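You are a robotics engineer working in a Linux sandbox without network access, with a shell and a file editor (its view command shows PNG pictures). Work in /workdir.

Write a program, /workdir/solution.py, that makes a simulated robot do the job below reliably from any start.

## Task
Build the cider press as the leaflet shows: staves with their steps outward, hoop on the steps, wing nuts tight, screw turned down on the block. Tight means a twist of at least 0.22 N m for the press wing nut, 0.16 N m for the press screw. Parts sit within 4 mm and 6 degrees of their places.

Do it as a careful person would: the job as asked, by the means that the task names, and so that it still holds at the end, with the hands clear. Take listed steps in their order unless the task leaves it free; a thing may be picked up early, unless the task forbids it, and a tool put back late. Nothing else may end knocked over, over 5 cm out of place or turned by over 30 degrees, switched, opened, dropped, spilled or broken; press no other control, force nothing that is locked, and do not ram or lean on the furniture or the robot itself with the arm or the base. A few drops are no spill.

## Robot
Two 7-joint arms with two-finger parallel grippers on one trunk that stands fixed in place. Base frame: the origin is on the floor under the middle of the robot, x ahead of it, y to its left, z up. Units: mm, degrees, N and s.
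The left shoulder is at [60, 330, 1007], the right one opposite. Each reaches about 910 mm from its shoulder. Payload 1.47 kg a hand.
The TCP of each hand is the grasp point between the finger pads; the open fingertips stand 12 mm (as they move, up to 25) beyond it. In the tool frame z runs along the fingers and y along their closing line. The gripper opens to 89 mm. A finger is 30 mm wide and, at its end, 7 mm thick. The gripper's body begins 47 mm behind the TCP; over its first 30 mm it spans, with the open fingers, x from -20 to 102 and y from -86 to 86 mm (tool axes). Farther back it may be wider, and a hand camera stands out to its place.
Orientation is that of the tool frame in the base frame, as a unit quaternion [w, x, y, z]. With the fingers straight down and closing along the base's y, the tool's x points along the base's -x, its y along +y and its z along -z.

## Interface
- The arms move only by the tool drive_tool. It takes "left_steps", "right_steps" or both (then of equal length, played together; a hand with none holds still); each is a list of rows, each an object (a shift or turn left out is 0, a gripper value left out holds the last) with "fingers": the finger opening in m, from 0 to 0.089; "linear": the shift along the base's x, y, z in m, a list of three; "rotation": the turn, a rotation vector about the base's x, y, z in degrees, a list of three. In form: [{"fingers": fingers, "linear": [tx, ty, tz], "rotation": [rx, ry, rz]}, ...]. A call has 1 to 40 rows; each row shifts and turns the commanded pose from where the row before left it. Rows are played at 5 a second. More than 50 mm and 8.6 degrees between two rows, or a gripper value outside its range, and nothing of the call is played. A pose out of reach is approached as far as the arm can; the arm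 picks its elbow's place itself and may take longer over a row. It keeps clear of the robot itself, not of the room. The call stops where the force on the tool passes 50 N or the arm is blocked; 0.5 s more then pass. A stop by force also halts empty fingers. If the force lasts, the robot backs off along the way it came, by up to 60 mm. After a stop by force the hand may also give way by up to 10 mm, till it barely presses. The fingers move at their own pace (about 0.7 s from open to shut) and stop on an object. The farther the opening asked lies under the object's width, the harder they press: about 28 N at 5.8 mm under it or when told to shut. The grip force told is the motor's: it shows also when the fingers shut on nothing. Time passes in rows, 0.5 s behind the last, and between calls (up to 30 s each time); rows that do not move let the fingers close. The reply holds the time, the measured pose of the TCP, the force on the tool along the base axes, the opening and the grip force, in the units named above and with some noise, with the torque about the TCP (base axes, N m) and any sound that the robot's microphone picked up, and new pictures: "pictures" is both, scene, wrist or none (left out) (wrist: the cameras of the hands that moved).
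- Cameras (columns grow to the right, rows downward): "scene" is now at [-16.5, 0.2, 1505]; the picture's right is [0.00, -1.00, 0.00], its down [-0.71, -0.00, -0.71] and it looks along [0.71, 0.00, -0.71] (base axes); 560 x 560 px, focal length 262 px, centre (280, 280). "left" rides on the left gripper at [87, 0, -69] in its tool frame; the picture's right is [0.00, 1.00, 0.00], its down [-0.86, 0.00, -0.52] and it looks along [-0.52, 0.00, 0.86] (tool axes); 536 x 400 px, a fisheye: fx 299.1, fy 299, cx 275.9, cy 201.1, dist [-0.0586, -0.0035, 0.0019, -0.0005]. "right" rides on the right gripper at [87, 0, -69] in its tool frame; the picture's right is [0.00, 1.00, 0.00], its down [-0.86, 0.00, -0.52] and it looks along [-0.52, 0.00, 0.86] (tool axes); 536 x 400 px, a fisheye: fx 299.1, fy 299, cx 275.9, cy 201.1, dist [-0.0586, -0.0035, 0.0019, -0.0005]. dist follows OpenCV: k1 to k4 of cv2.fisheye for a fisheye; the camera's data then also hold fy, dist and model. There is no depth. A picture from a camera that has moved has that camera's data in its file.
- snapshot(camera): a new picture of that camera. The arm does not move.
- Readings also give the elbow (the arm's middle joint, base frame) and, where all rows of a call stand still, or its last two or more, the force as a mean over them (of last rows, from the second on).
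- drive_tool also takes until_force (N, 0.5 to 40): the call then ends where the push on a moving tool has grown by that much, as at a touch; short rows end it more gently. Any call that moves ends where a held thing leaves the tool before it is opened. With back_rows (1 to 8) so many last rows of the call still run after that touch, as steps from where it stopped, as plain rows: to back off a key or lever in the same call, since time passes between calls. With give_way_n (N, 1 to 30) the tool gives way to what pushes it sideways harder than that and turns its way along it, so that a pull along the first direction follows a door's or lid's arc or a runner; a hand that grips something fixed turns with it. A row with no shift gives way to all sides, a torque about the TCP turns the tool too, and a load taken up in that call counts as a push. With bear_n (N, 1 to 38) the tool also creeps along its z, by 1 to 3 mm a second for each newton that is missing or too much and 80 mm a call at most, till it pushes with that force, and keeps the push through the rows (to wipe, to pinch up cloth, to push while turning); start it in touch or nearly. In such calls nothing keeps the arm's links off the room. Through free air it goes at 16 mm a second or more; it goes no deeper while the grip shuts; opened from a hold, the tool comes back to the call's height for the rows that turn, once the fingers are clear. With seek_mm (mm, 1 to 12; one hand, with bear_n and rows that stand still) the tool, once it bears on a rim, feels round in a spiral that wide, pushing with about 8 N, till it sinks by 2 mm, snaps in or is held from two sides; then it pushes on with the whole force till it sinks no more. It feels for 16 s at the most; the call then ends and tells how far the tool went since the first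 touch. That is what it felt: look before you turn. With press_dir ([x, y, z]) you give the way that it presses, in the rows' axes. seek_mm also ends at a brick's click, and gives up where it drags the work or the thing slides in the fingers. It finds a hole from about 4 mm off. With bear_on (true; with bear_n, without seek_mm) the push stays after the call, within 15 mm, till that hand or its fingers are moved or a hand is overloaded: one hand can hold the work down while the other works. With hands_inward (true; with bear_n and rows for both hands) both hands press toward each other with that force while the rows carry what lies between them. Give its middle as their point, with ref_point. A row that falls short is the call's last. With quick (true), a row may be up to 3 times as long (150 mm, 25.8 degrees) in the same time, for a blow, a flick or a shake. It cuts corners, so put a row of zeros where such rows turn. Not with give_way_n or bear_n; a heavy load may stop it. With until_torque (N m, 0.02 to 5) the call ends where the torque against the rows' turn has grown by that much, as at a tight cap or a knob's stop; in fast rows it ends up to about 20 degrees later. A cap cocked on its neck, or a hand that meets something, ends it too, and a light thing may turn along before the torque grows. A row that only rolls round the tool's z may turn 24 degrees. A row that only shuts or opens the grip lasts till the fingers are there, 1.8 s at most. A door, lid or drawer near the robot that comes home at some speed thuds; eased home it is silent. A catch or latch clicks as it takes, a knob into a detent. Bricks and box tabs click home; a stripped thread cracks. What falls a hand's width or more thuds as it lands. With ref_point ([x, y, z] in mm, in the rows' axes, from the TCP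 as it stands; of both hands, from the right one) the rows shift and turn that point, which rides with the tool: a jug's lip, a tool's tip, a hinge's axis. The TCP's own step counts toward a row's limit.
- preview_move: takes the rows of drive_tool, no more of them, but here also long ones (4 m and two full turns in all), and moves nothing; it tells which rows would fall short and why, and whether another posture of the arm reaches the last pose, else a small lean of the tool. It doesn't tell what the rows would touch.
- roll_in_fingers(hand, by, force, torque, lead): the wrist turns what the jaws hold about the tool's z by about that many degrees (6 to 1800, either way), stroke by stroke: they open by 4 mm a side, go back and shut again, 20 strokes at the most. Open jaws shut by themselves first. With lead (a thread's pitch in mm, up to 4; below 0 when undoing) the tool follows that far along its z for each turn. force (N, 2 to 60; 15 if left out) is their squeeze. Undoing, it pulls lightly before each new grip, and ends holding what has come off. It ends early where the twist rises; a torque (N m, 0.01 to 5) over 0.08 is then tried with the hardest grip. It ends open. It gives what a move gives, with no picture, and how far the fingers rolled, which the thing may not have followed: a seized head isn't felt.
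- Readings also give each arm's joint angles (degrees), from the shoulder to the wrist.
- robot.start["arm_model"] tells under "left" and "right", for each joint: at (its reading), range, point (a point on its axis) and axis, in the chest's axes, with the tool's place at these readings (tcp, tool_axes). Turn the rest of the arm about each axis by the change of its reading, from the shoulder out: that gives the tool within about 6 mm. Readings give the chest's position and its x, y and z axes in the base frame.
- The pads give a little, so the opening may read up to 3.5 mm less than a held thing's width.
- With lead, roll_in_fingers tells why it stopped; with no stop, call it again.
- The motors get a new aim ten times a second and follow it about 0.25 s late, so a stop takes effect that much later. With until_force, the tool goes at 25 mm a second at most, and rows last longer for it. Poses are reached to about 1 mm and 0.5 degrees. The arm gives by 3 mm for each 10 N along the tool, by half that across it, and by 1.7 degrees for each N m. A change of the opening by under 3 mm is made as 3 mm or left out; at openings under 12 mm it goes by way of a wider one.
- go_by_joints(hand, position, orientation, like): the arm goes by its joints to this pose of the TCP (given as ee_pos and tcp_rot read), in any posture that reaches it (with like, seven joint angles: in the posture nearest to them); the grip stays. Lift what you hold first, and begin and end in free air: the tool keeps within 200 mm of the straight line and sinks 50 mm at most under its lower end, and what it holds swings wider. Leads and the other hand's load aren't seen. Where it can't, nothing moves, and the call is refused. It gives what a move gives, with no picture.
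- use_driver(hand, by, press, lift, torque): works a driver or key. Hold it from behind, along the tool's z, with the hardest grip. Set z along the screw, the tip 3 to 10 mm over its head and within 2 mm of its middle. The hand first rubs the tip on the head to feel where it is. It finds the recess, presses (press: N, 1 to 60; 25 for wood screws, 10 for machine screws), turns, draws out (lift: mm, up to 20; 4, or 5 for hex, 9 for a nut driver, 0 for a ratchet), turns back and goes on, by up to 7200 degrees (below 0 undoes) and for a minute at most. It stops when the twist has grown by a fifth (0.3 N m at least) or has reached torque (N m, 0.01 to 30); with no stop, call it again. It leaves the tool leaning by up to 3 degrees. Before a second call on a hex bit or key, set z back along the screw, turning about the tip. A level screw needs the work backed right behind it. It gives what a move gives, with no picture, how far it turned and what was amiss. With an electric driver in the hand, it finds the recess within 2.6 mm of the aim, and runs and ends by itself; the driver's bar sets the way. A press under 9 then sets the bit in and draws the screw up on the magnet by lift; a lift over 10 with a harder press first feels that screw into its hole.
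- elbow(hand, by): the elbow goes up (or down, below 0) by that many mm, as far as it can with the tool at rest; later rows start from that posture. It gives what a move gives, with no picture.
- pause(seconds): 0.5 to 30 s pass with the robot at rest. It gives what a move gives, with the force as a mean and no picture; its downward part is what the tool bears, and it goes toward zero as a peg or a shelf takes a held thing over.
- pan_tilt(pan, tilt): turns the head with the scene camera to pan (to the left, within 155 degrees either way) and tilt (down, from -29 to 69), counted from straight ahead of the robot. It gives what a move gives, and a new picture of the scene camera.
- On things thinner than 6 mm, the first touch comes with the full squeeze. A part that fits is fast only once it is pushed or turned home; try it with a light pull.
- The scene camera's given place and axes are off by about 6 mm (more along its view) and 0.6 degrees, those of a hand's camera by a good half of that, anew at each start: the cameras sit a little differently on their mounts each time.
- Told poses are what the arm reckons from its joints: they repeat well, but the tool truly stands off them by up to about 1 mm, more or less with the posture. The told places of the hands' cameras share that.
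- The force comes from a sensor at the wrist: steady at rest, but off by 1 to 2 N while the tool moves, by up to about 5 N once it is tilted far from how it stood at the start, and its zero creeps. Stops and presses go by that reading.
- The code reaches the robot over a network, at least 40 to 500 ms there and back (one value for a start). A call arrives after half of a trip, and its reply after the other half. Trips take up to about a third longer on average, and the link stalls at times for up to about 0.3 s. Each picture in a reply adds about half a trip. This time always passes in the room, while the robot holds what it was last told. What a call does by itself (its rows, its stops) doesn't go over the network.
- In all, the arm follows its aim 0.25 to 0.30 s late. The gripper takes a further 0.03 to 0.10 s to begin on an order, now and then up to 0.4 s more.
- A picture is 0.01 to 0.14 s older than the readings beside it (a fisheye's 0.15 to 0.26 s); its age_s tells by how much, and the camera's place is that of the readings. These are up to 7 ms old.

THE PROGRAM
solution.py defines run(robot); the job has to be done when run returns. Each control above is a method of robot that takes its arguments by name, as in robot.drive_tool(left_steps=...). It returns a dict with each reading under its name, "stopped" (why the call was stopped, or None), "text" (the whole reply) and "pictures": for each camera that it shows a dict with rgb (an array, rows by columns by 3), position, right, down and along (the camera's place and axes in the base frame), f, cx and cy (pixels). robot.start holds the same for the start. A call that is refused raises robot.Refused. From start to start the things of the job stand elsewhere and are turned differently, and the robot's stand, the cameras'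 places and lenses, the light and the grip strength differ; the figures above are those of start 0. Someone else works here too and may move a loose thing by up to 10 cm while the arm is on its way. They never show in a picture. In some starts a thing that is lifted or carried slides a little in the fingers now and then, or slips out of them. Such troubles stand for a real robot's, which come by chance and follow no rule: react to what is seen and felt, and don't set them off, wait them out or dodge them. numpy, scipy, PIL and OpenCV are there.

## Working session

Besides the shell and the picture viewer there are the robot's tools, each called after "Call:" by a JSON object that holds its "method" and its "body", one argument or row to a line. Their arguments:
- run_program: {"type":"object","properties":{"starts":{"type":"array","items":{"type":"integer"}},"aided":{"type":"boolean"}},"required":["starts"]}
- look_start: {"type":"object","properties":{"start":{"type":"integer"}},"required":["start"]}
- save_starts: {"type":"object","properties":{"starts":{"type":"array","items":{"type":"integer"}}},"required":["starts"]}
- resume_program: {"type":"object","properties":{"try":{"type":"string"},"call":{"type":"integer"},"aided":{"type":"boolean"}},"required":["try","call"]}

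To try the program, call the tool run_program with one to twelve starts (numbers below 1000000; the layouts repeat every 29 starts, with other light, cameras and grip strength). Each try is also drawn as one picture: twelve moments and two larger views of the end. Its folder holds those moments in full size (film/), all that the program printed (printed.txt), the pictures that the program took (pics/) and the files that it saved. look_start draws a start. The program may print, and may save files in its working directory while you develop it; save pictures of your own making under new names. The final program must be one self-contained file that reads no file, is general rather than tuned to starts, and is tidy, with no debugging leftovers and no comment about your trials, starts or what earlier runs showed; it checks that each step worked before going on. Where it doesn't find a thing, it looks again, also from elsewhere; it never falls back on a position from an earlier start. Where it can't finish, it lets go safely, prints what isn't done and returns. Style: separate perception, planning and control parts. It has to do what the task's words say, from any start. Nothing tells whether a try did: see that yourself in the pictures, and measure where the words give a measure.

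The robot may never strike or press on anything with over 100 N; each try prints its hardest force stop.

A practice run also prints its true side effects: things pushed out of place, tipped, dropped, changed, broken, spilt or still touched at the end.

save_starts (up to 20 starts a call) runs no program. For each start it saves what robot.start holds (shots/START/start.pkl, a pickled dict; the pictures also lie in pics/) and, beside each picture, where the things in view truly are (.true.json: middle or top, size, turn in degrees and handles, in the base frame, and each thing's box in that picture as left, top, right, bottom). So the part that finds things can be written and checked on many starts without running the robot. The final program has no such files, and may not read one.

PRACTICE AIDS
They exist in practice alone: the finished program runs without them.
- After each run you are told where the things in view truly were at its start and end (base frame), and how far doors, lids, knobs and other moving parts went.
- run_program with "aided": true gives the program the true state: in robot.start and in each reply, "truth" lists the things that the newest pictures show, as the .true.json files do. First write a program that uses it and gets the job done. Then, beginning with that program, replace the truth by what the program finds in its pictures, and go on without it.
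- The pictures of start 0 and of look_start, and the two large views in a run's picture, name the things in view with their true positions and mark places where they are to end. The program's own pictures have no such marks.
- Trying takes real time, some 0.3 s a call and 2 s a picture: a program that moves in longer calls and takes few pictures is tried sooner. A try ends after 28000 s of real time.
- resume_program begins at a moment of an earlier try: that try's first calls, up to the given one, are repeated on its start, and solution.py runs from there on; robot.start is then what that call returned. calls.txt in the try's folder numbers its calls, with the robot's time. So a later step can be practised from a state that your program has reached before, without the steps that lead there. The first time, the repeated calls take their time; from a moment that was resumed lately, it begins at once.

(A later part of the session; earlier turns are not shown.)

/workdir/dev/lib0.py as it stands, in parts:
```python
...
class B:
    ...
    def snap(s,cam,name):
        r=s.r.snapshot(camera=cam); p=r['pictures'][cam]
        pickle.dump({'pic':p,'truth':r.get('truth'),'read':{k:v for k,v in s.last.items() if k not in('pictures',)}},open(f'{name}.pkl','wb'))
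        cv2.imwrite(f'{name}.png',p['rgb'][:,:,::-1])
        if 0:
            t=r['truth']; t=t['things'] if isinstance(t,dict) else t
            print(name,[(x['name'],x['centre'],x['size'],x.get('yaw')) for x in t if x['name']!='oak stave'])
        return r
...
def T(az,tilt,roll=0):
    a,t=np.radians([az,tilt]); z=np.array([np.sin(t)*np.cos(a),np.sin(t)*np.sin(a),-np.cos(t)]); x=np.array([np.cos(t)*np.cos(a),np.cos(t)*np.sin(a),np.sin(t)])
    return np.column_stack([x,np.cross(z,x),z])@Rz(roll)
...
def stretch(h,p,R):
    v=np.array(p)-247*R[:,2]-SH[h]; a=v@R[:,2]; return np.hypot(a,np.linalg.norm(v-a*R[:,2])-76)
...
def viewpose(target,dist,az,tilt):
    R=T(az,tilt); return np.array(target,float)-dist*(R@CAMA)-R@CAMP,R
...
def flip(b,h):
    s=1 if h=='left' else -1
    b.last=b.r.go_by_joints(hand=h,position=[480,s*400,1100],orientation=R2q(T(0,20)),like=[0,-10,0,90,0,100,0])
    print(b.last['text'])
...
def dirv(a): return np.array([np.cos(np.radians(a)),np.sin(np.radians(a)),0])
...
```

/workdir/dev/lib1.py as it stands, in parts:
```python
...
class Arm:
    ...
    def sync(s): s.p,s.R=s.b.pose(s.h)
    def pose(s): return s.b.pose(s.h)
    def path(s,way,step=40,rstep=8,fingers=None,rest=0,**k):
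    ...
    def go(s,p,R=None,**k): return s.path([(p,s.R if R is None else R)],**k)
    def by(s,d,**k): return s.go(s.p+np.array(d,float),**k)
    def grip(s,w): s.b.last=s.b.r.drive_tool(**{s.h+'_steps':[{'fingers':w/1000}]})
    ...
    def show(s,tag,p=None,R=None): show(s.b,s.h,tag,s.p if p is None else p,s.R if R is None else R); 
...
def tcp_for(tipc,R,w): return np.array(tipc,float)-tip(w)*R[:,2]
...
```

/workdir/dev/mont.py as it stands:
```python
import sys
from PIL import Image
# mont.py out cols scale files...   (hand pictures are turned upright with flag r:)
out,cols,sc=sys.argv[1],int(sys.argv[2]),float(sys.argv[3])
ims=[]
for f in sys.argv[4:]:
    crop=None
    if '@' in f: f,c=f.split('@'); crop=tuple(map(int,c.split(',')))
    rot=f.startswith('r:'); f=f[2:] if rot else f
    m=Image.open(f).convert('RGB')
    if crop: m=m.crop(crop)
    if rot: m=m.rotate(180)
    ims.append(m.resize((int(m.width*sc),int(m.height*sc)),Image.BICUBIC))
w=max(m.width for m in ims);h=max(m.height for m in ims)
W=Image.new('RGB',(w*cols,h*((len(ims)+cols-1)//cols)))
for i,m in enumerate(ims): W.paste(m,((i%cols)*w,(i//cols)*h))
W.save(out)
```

View /workdir/v/a.png

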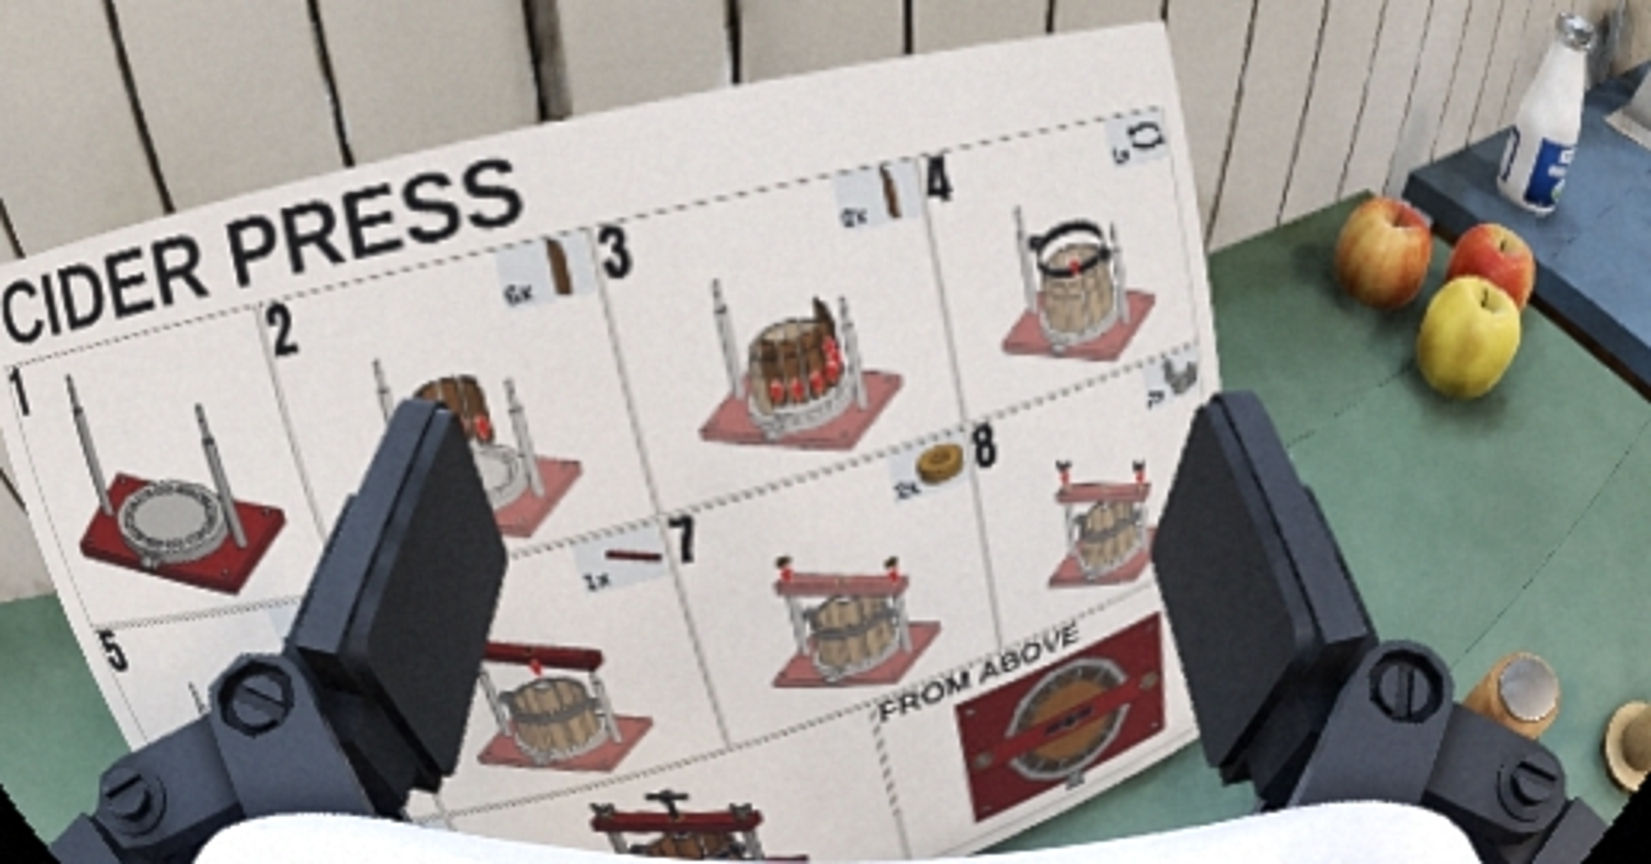

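View /workdir/v/b.png

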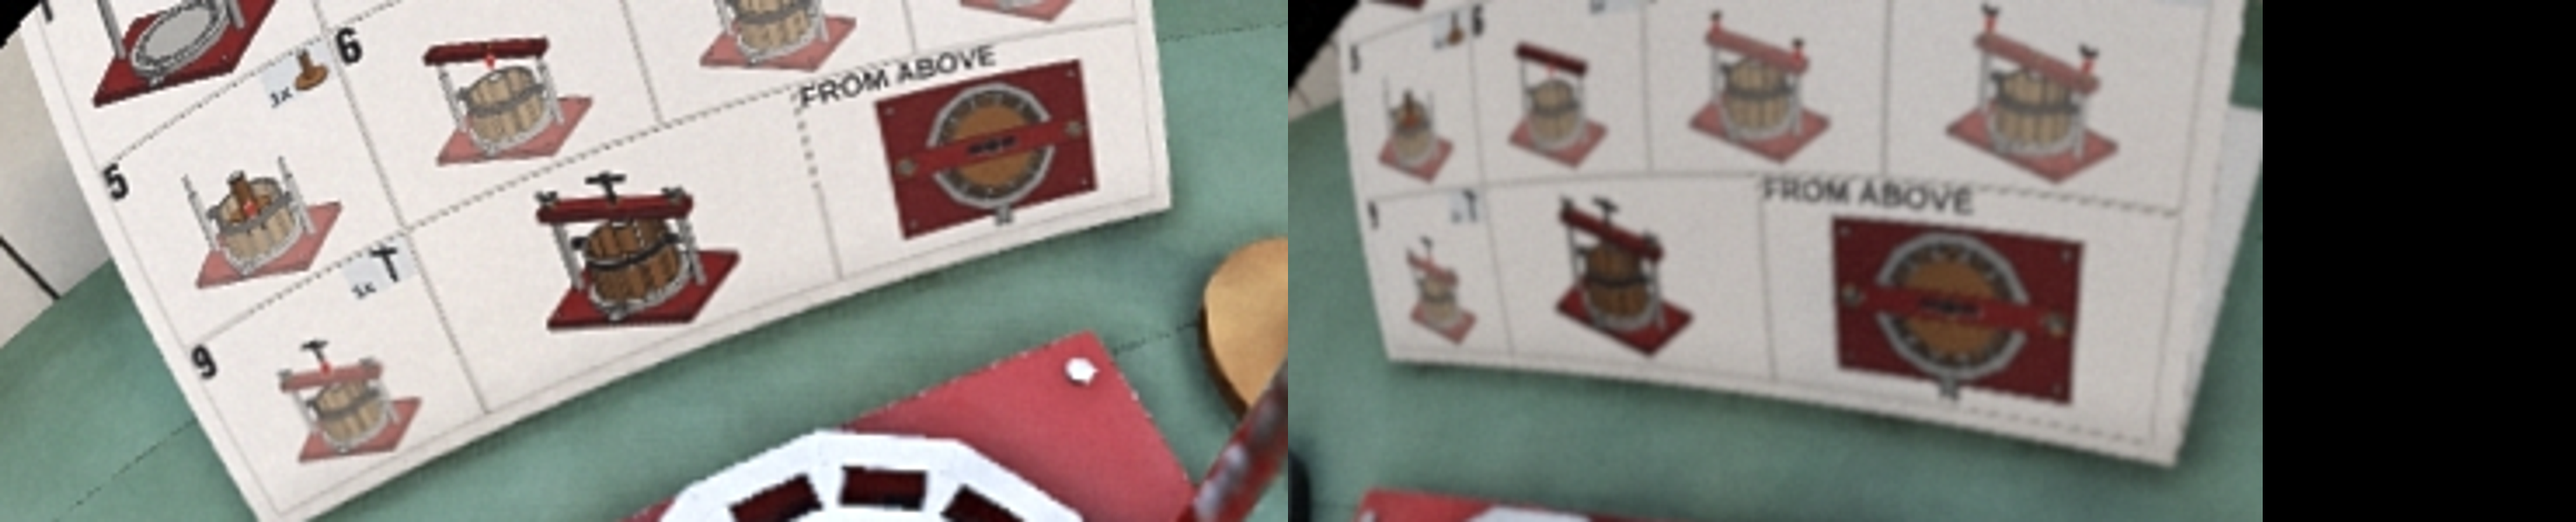

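```bash
cd /workdir && cat > dev/e11.py <<'EOF'
def run(robot):
    b=B(robot); flip(b,'left'); flip(b,'right'); A=Arm(b,'left')
    r=robot.preview_move(left_steps=[{'linear':[.1,-.1,-.15],'rotation':[0,0,80]},{'linear':[.3,-.2,0],'rotation':[0,0,-80]},{'linear':[.1,0,0]}]); print({k:v for k,v in r.items() if k!='pictures'})
    r=robot.preview_move(left_steps=[{'linear':[.05,-.1,-.15],'rotation':[0,0,80]},{'rotation':[0,0,80]},{'rotation':[0,0,80]}]); print({k:v for k,v in r.items() if k!='pictures'})
    r=robot.preview_move(left_steps=[{'linear':[.05,-.1,-.15],'rotation':[0,0,80]}]); print({k:v for k,v in r.items() if k!='pictures'})
    yaw=-2; R=T(90+yaw,20); top=np.array([549,250,866.])+3.5*dirv(yaw); p=tcp_for(top-13*Z,R,7)
    A.go(p+60*Z,R,fingers=22,rest=1); b.snap('left','a0'); A.go(p,step=20,until_force=5); A.grip(0); A.by([0,0,40],step=10); A.by([0,0,110]); b.snap('left','a1')
    R=T(0,20); top=np.array([745,9.8+66.5,900.]); p=tcp_for(top-13*Z,R,7)
    A.path([([600,150,1030],R),([700,60,1000],R),(p+[-30,-10,40],R),(p+3*Z,R)]); b.snap('left','a2')
    for d in [(0,0),(1,0),(-1,0),(2,0),(-2,0),(3,0),(-3,0),(0,1),(0,-1),(0,2),(0,-2),(0,3),(0,-3),(1.5,1.5),(-1.5,-1.5),(0,0)]:
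        A.go(p+[d[0],d[1],3]); t=b.last['time']; A.by([0,0,-12],step=2,until_force=4); A.show(str(d)+' %.1f'%(b.last['time']-t),p); A.go([A.p[0],A.p[1],p[2]+3])
    b.snap('left','a3')
    for d in [(3,0),(-3,2),(0,-3.5)]:
        A.go(p+[d[0],d[1],1.5]); t=b.last['time']
        A.path([],rest=2,bear_n=8,seek_mm=5,press_dir=[0,0,-1]); A.show('seek'+str(d)+' %.1f'%(b.last['time']-t),p); A.sync(); A.go([A.p[0],A.p[1],p[2]+3],step=10)
    b.snap('left','a4')
EOF
cat dev/lib0.py dev/lib1.py dev/e11.py > solution.py
```

```text
(no output)
```

Call:
{"method": "run_program", "body": {
  "starts": [1]
}}

```text
start 1: the program ran to its end; ended at 122 s after 73 calls; force stops 0; side effects: cider stave is still touched; picture: runs/014_start1/film.png
truly, at the start (base frame, mm): oak stave middle [551.0, 302.0, 806.0], turned -92.0 degrees; oak stave middle [597.0, 301.0, 806.0], turned -92.0 degrees; oak stave middle [643.0, 299.0, 806.0], turned -92.0 degrees; oak stave middle [549.0, 250.0, 806.0], turned -92.0 degrees; oak stave middle [595.0, 249.0, 806.0], turned -92.0 degrees; oak stave middle [641.0, 247.0, 806.0], turned -92.0 degrees; oak stave middle [599.0, -189.0, 806.0], turned -113.0 degrees; oak stave middle [642.0, -208.0, 806.0], turned -113.0 degrees; oak stave middle [684.0, -226.0, 806.0], turned -113.0 degrees; oak stave middle [579.0, -237.0, 806.0], turned -113.0 degrees; oak stave middle [621.0, -255.0, 806.0], turned -113.0 degrees; oak stave middle [663.0, -274.0, 806.0], turned -113.0 degrees; basket hoop middle [793.0, 288.0, 751.0], turned -92.0 degrees; pressing block middle [803.0, -237.0, 805.0], turned -86.0 degrees; crossbeam middle [558.0, 33.0, 753.0], turned -101.0 degrees; brass collar middle [582.0, 400.0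, 744.0], turned -59.0 degrees
truly, at the end (base frame, mm): oak stave middle [551.0, 302.0, 806.0], turned -92.0 degrees; oak stave middle [597.0, 301.0, 806.0], turned -92.0 degrees; oak stave middle [643.0, 299.0, 806.0], turned -92.0 degrees; oak stave middle [739.0, 70.0, 840.0], turned -178.0 degrees; oak stave middle [595.0, 249.0, 806.0], turned -92.0 degrees; oak stave middle [641.0, 247.0, 806.0], turned -92.0 degrees; oak stave middle [599.0, -189.0, 806.0], turned -113.0 degrees; oak stave middle [642.0, -208.0, 806.0], turned -113.0 degrees; oak stave middle [684.0, -226.0, 806.0], turned -113.0 degrees; oak stave middle [579.0, -237.0, 806.0], turned -113.0 degrees; oak stave middle [621.0, -255.0, 806.0], turned -113.0 degrees; oak stave middle [663.0, -274.0, 806.0], turned -113.0 degrees; basket hoop middle [793.0, 288.0, 751.0], turned -92.0 degrees; pressing block middle [803.0, -237.0, 805.0], turned -86.0 degrees; crossbeam middle [558.0, 33.0, 753.0], turned -101.0 degrees; brass collar middle [582.0, 400.0, 744.0], turned -59.0 degrees
ose now lies on the row's line, as far along as the tool got
    ["stopped in row 5 (left hand): the force on the tool changed by as much as was asked; the commanded pose now lies on the row's line, as far along as the tool got"]
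(0, -3) 1.7 t 64.3 p [ 0.09 -3.   -0.33] r [-0.11 -0.04 -0.02] F [0.3, -0.1, 0.6] M [0.01, 0.05, -0.01] w 7.9 28.0 stopped in row 5 (left hand): the force on the tool changed by as much as was asked; the commanded pose now lies on the row's line, as far along as the tool got
    ["stopped in row 5 (left hand): the force on the tool changed by as much as was asked; the commanded pose now lies on the row's line, as far along as the tool got"]
(1.5, 1.5) 1.6 t 67.5 p [ 1.89  1.2  -0.53] r [-0.   -0.15 -0.  ] F [0.4, -0.2, 0.3] M [0.03, -0.02, -0.01] w 7.9 27.5 stopped in row 5 (left hand): the force on the tool changed by as much as was asked; the commanded pose now lies on the row's line, as far along as the tool got
    ["stopped in row 5 (left hand): the force on the tool changed by as much as was asked; the commanded pose now lies on the row's line, as far along as the tool got"]
(-1.5, -1.5) 1.6 t 70.8 p [-1.41 -1.2  -0.43] r [-0.   -0.04 -0.  ] F [0.3, 0.0, 0.9] M [0.02, 0.03, 0.0] w 7.9 27.5 stopped in row 5 (left hand): the force on the tool changed by as much as was asked; the commanded pose now lies on the row's line, as far along as the tool got
    ["stopped in row 5 (left hand): the force on the tool changed by as much as was asked; the commanded pose now lies on the row's line, as far along as the tool got"]
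(0, 0) 2.6 t 75.8 p [ 0.09 -0.2  -9.23] r [-0.   -0.04 -0.  ] F [0.0, -0.2, -0.2] M [0.02, 0.0, 0.01] w 7.9 28.1 
seek(3, 0) 17.5 t 95.1 p [ 1.89 -4.6  -2.23] r [ 0.34 -1.34  4.02] F [2.4, 2.0, 6.5] M [0.27, -0.41, 0.0] w 8.4 28.3 
    ['the left tool went since the first touch: [-1.1, -5.0, -1.8]']
seek(-3, 2) 4.5 t 101.2 p [ -3.71   1.6  -20.63] r [0. 0. 0.] F [1.0, -0.1, 1.8] M [-0.08, -0.03, -0.04] w 7.9 28.2 stopped in row 2 (left hand): it sank and bears again, or is held from two sides; the commanded pose is now the measured one
    ['the left tool went since the first touch: [1.9, 2.8, -17.9]', 'stopped in row 2 (left hand): it sank and bears again, or is held from two sides; the commanded pose is now the measured one']
seek(0, -3.5) 17.4 t 120.7 p [-2.01 -9.   -2.63] r [-0.02 -1.39  0.23] F [2.3, 0.4, 7.4] M [0.07, -0.38, 0.0] w 7.9 27.6 
    ['the left tool went since the first touch: [-2.1, -5.2, -1.8]']
```

```bash
cd /workdir && grep -v '^    \[' runs/014_start1/printed.txt | sed 's/stopped in row \([0-9]*\).*/STOP \1/' | cut -c1-900 | grep -v '^\(left\|right\|time\|chest\|head\)'; R=runs/014_start1; python3 dev/mont.py v/a.png 2 1.6 $R/a0.png $R/a1.png $R/a2.png $R/a4.png
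```

```text
{'stopped': None, 'text': 'left hand would fall short: row 2, 3 (row 2: the arm is stretched; short by 83.0 mm and 18.0 degrees; no clear posture reaches the last pose from here)', 'left hand would fall short': 'row 2, 3 (row 2: the arm is stretched; short by 83.0 mm and 18.0 degrees; no clear posture reaches the last pose from here)'}
{'stopped': None, 'text': 'left hand would fall short: row 3 (row 3: joint 7 at its end (1 is at the shoulder); short by 1.0 mm and 16.0 degrees; another posture of the arm reaches the last pose)', 'left hand would fall short': 'row 3 (row 3: joint 7 at its end (1 is at the shoulder); short by 1.0 mm and 16.0 degrees; another posture of the arm reaches the last pose)'}
{'stopped': None, 'text': 'every row is in reach', 'every row is in reach': ''}
(0, 0) 1.9 t 24.6 p [ -0.01   0.2  -10.03] r [-0.11 -0.04 -0.02] F [0.6, -0.2, -0.4] M [0.0, 0.06, 0.01] w 7.9 27.8 
(1, 0) 1.9 t 28.1 p [ 0.69  0.   -9.53] r [-0.   -0.04 -0.  ] F [0.7, -0.1, -0.2] M [0.02, 0.08, 0.0] w 7.9 28.4 
(-1, 0) 1.8 t 31.5 p [-0.91  0.3  -9.53] r [-0.   -0.17 -0.  ] F [1.2, 0.2, -0.4] M [0.0, -0.11, -0.01] w 7.9 27.2 
(2, 0) 1.5 t 34.7 p [ 2.09  0.4  -0.23] r [-0.   -0.04 -0.  ] F [0.6, -0.2, 0.3] M [0.02, 0.01, 0.0] w 7.9 27.3 STOP 5
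(-2, 0) 1.5 t 37.9 p [-2.01  0.1  -0.53] r [-0.   -0.04 -0.  ] F [0.5, 0.0, 0.5] M [0.03, 0.09, 0.0] w 7.9 27.9 STOP 5
(3, 0) 1.4 t 41.0 p [ 2.79  0.3  -0.43] r [-0.   -0.15 -0.  ] F [0.2, -0.2, 0.8] M [0.01, 0.0, -0.01] w 7.9 28.1 STOP 4
(-3, 0) 1.6 t 44.2 p [-2.81  0.3  -0.33] r [-0.   -0.04 -0.  ] F [0.3, -0.1, 0.6] M [0.04, 0.04, 0.0] w 7.9 28.4 STOP 5
(0, 1) 1.8 t 47.7 p [-0.01  0.8  -9.43] r [-0.   -0.04 -0.  ] F [0.2, -0.3, -0.1] M [0.03, 0.02, 0.01] w 7.9 28.9 
(0, -1) 1.8 t 51.2 p [ 0.09 -0.6  -9.33] r [ 0.23 -0.15  0.04] F [0.2, 0.2, 0.1] M [0.07, -0.01, 0.01] w 7.9 27.6 
(0, 2) 1.6 t 54.5 p [-0.51  2.5  -0.33] r [-0.   -0.04 -0.  ] F [0.3, -0.3, 0.8] M [0.05, 0.07, 0.01] w 7.9 27.7 STOP 5
(0, -2) 1.6 t 57.7 p [ 0.29 -1.8  -0.33] r [-0.11 -0.15 -0.02] F [0.5, -0.1, 0.8] M [0.01, 0.02, 0.0] w 7.9 28.0 STOP 5
(0, 3) 1.6 t 61.0 p [-0.01  2.8  -0.33] r [-0.   -0.04 -0.  ] F [0.1, -0.2, 0.8] M [0.03, -0.01, -0.01] w 7.9 27.9 STOP 5
(0, -3) 1.7 t 64.3 p [ 0.09 -3.   -0.33] r [-0.11 -0.04 -0.02] F [0.3, -0.1, 0.6] M [0.01, 0.05, -0.01] w 7.9 28.0 STOP 5
(1.5, 1.5) 1.6 t 67.5 p [ 1.89  1.2  -0.53] r [-0.   -0.15 -0.  ] F [0.4, -0.2, 0.3] M [0.03, -0.02, -0.01] w 7.9 27.5 STOP 5
(-1.5, -1.5) 1.6 t 70.8 p [-1.41 -1.2  -0.43] r [-0.   -0.04 -0.  ] F [0.3, 0.0, 0.9] M [0.02, 0.03, 0.0] w 7.9 27.5 STOP 5
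(0, 0) 2.6 t 75.8 p [ 0.09 -0.2  -9.23] r [-0.   -0.04 -0.  ] F [0.0, -0.2, -0.2] M [0.02, 0.0, 0.01] w 7.9 28.1 
seek(3, 0) 17.5 t 95.1 p [ 1.89 -4.6  -2.23] r [ 0.34 -1.34  4.02] F [2.4, 2.0, 6.5] M [0.27, -0.41, 0.0] w 8.4 28.3 
seek(-3, 2) 4.5 t 101.2 p [ -3.71   1.6  -20.63] r [0. 0. 0.] F [1.0, -0.1, 1.8] M [-0.08, -0.03, -0.04] w 7.9 28.2 STOP 2
seek(0, -3.5) 17.4 t 120.7 p [-2.01 -9.   -2.63] r [-0.02 -1.39  0.23] F [2.3, 0.4, 7.4] M [0.07, -0.38, 0.0] w 7.9 27.6 
```

View /workdir/v/a.png

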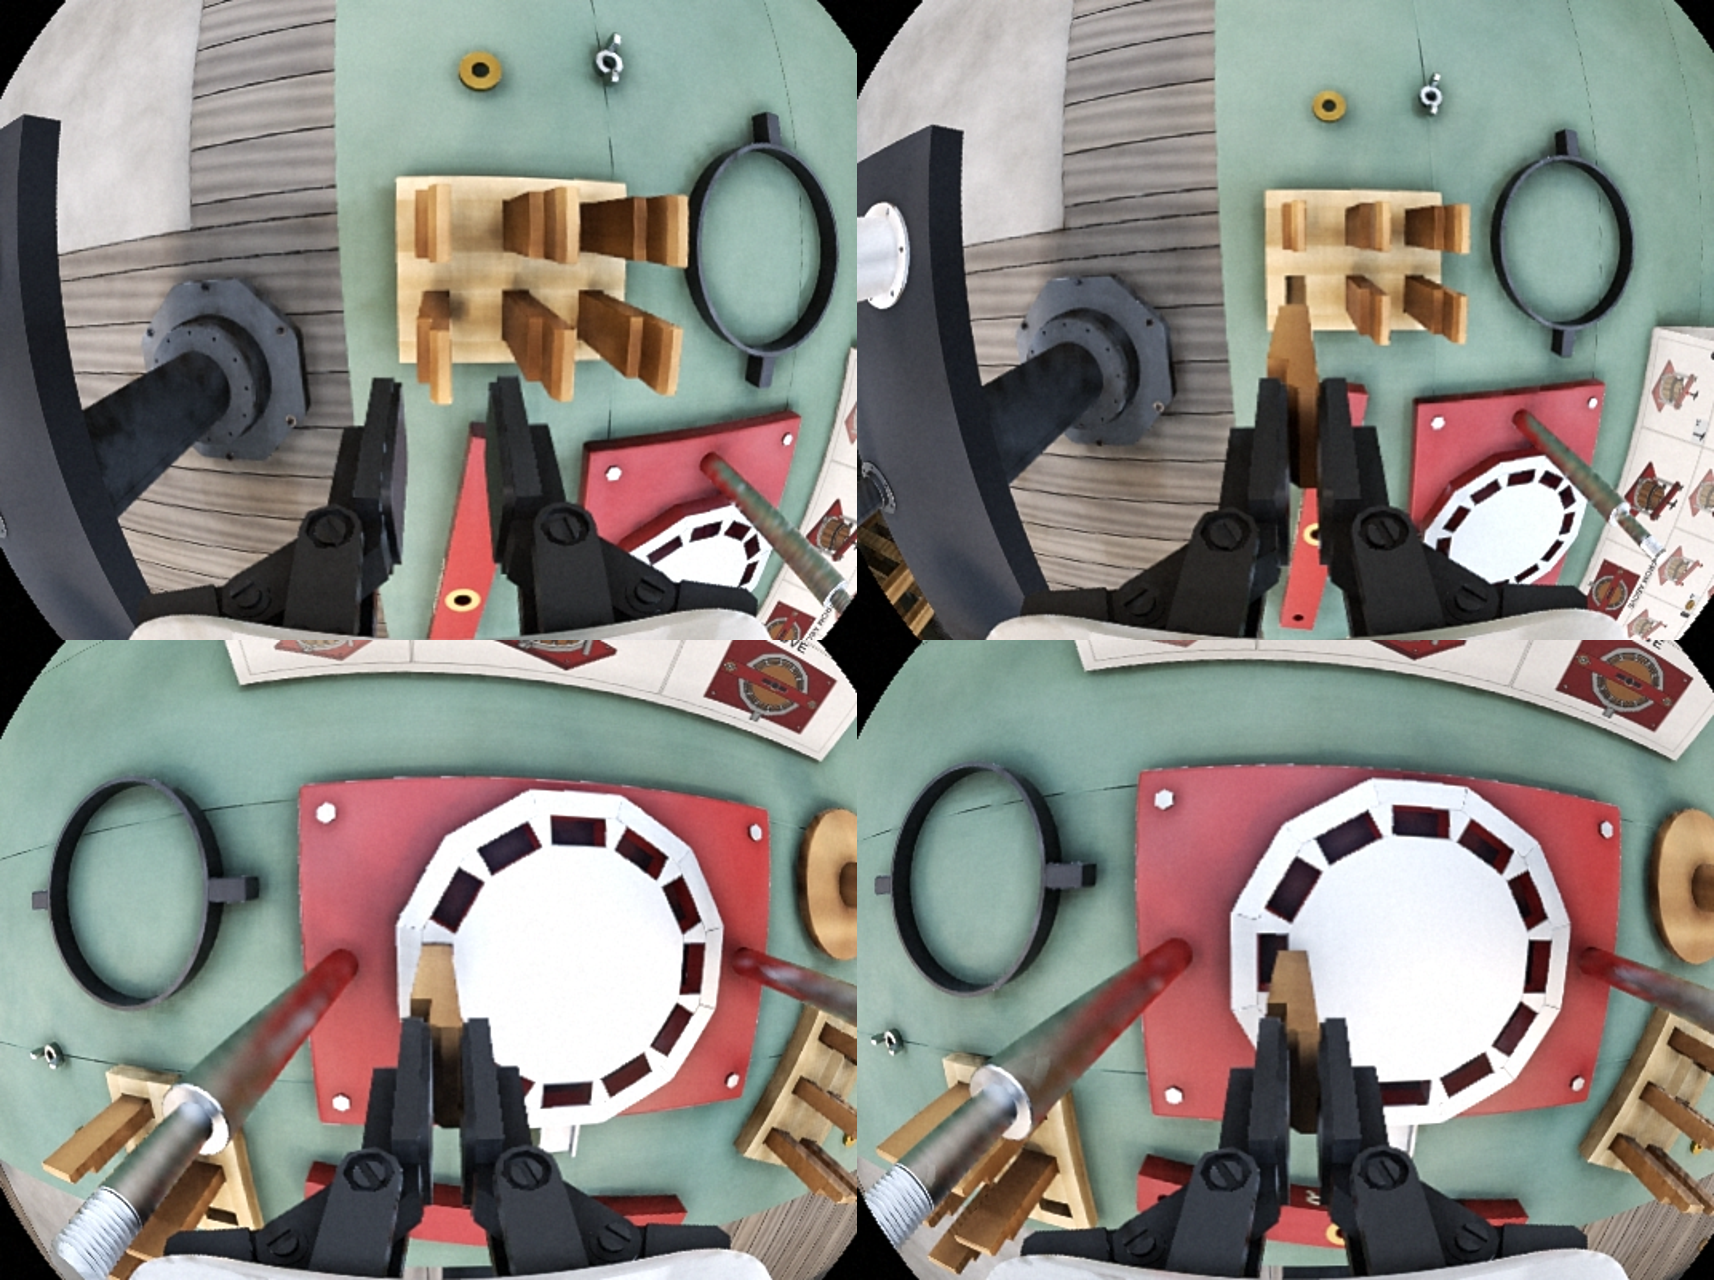

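```bash
cd /workdir
ls runs/014_start1/pics; cat runs/014_start1/pics/*0*left*.json | head -c 900; cat > dev/e12.py <<'EOF'
def run(robot):
    b=B(robot); flip(b,'left'); flip(b,'right'); b.snap('scene','s')
    for h,s in (('left',1),('right',-1)):
        A=Arm(b,h)
        for i,(t,d,az,ti) in enumerate([((640,400,740),390,10,31),((850,330,740),390,0,42),((745,0,780),345,15,60),((745,0,780),340,-25,45),((745,0,780),350,-60,55),((590,60,740),390,-30,31)]):
            p,R=viewpose((t[0],s*t[1],t[2]),d,s*az,ti); A.go(p,R,step=48,rest=1); b.snap(h,f'{h[0]}{i}'); print(h,i,p,round(stretch(h,p,R)),b.last[h+'_joint angles'],A.pose()[0]-p)
        A.go([480,s*400,1100],T(0,20),step=48)
EOF
cat dev/lib0.py dev/lib1.py dev/e12.py > solution.py
```

```text
000_left.json
000_left.png
000_right.json
000_right.png
000_scene.json
000_scene.png
008_left.json
008_left.png
014_left.json
014_left.png
017_left.json
017_left.png
075_left.json
075_left.png
088_left.json
088_left.png
{"position": [306.2, 244.4, 1183.9], "right": [-0.0016, 1.0, 0.0002], "down": [0.8548, 0.0013, 0.519], "along": [0.519, 0.001, -0.8548], "f": 299.1, "cx": 275.9, "cy": 201.1, "fy": 299.0, "dist": [-0.0586, -0.0035, 0.0019, -0.0005], "model": "fisheye", "age_s": 0.192}{"position": [554.7, 300.0, 1031.4], "right": [0.9994, -0.0353, -0.0005], "down": [-0.0346, -0.9806, 0.1926], "along": [-0.0073, -0.1925, -0.9813], "f": 299.1, "cx": 275.9, "cy": 201.1, "fy": 299.0, "dist": [-0.0586, -0.0035, 0.0019, -0.0005], "model": "fisheye", "age_s": 0.195}{"position": [554.1, 300.5, 1121.4], "right": [0.9994, -0.0361, -0.0001], "down": [-0.0354, -0.9807, 0.1923], "along": [-0.0071, -0.1921, -0.9813], "f": 299.1, "cx": 275.9, "cy": 201.1, "fy": 299.0, "dist": [-0.0586, -0.0035, 0.0019, -0.0005], "model": "fisheye", "age_s":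 0.186}{"position": [793.8, 77.6, 1007.5], "right": [0.001, -1.0, 0.0007], "down"
```

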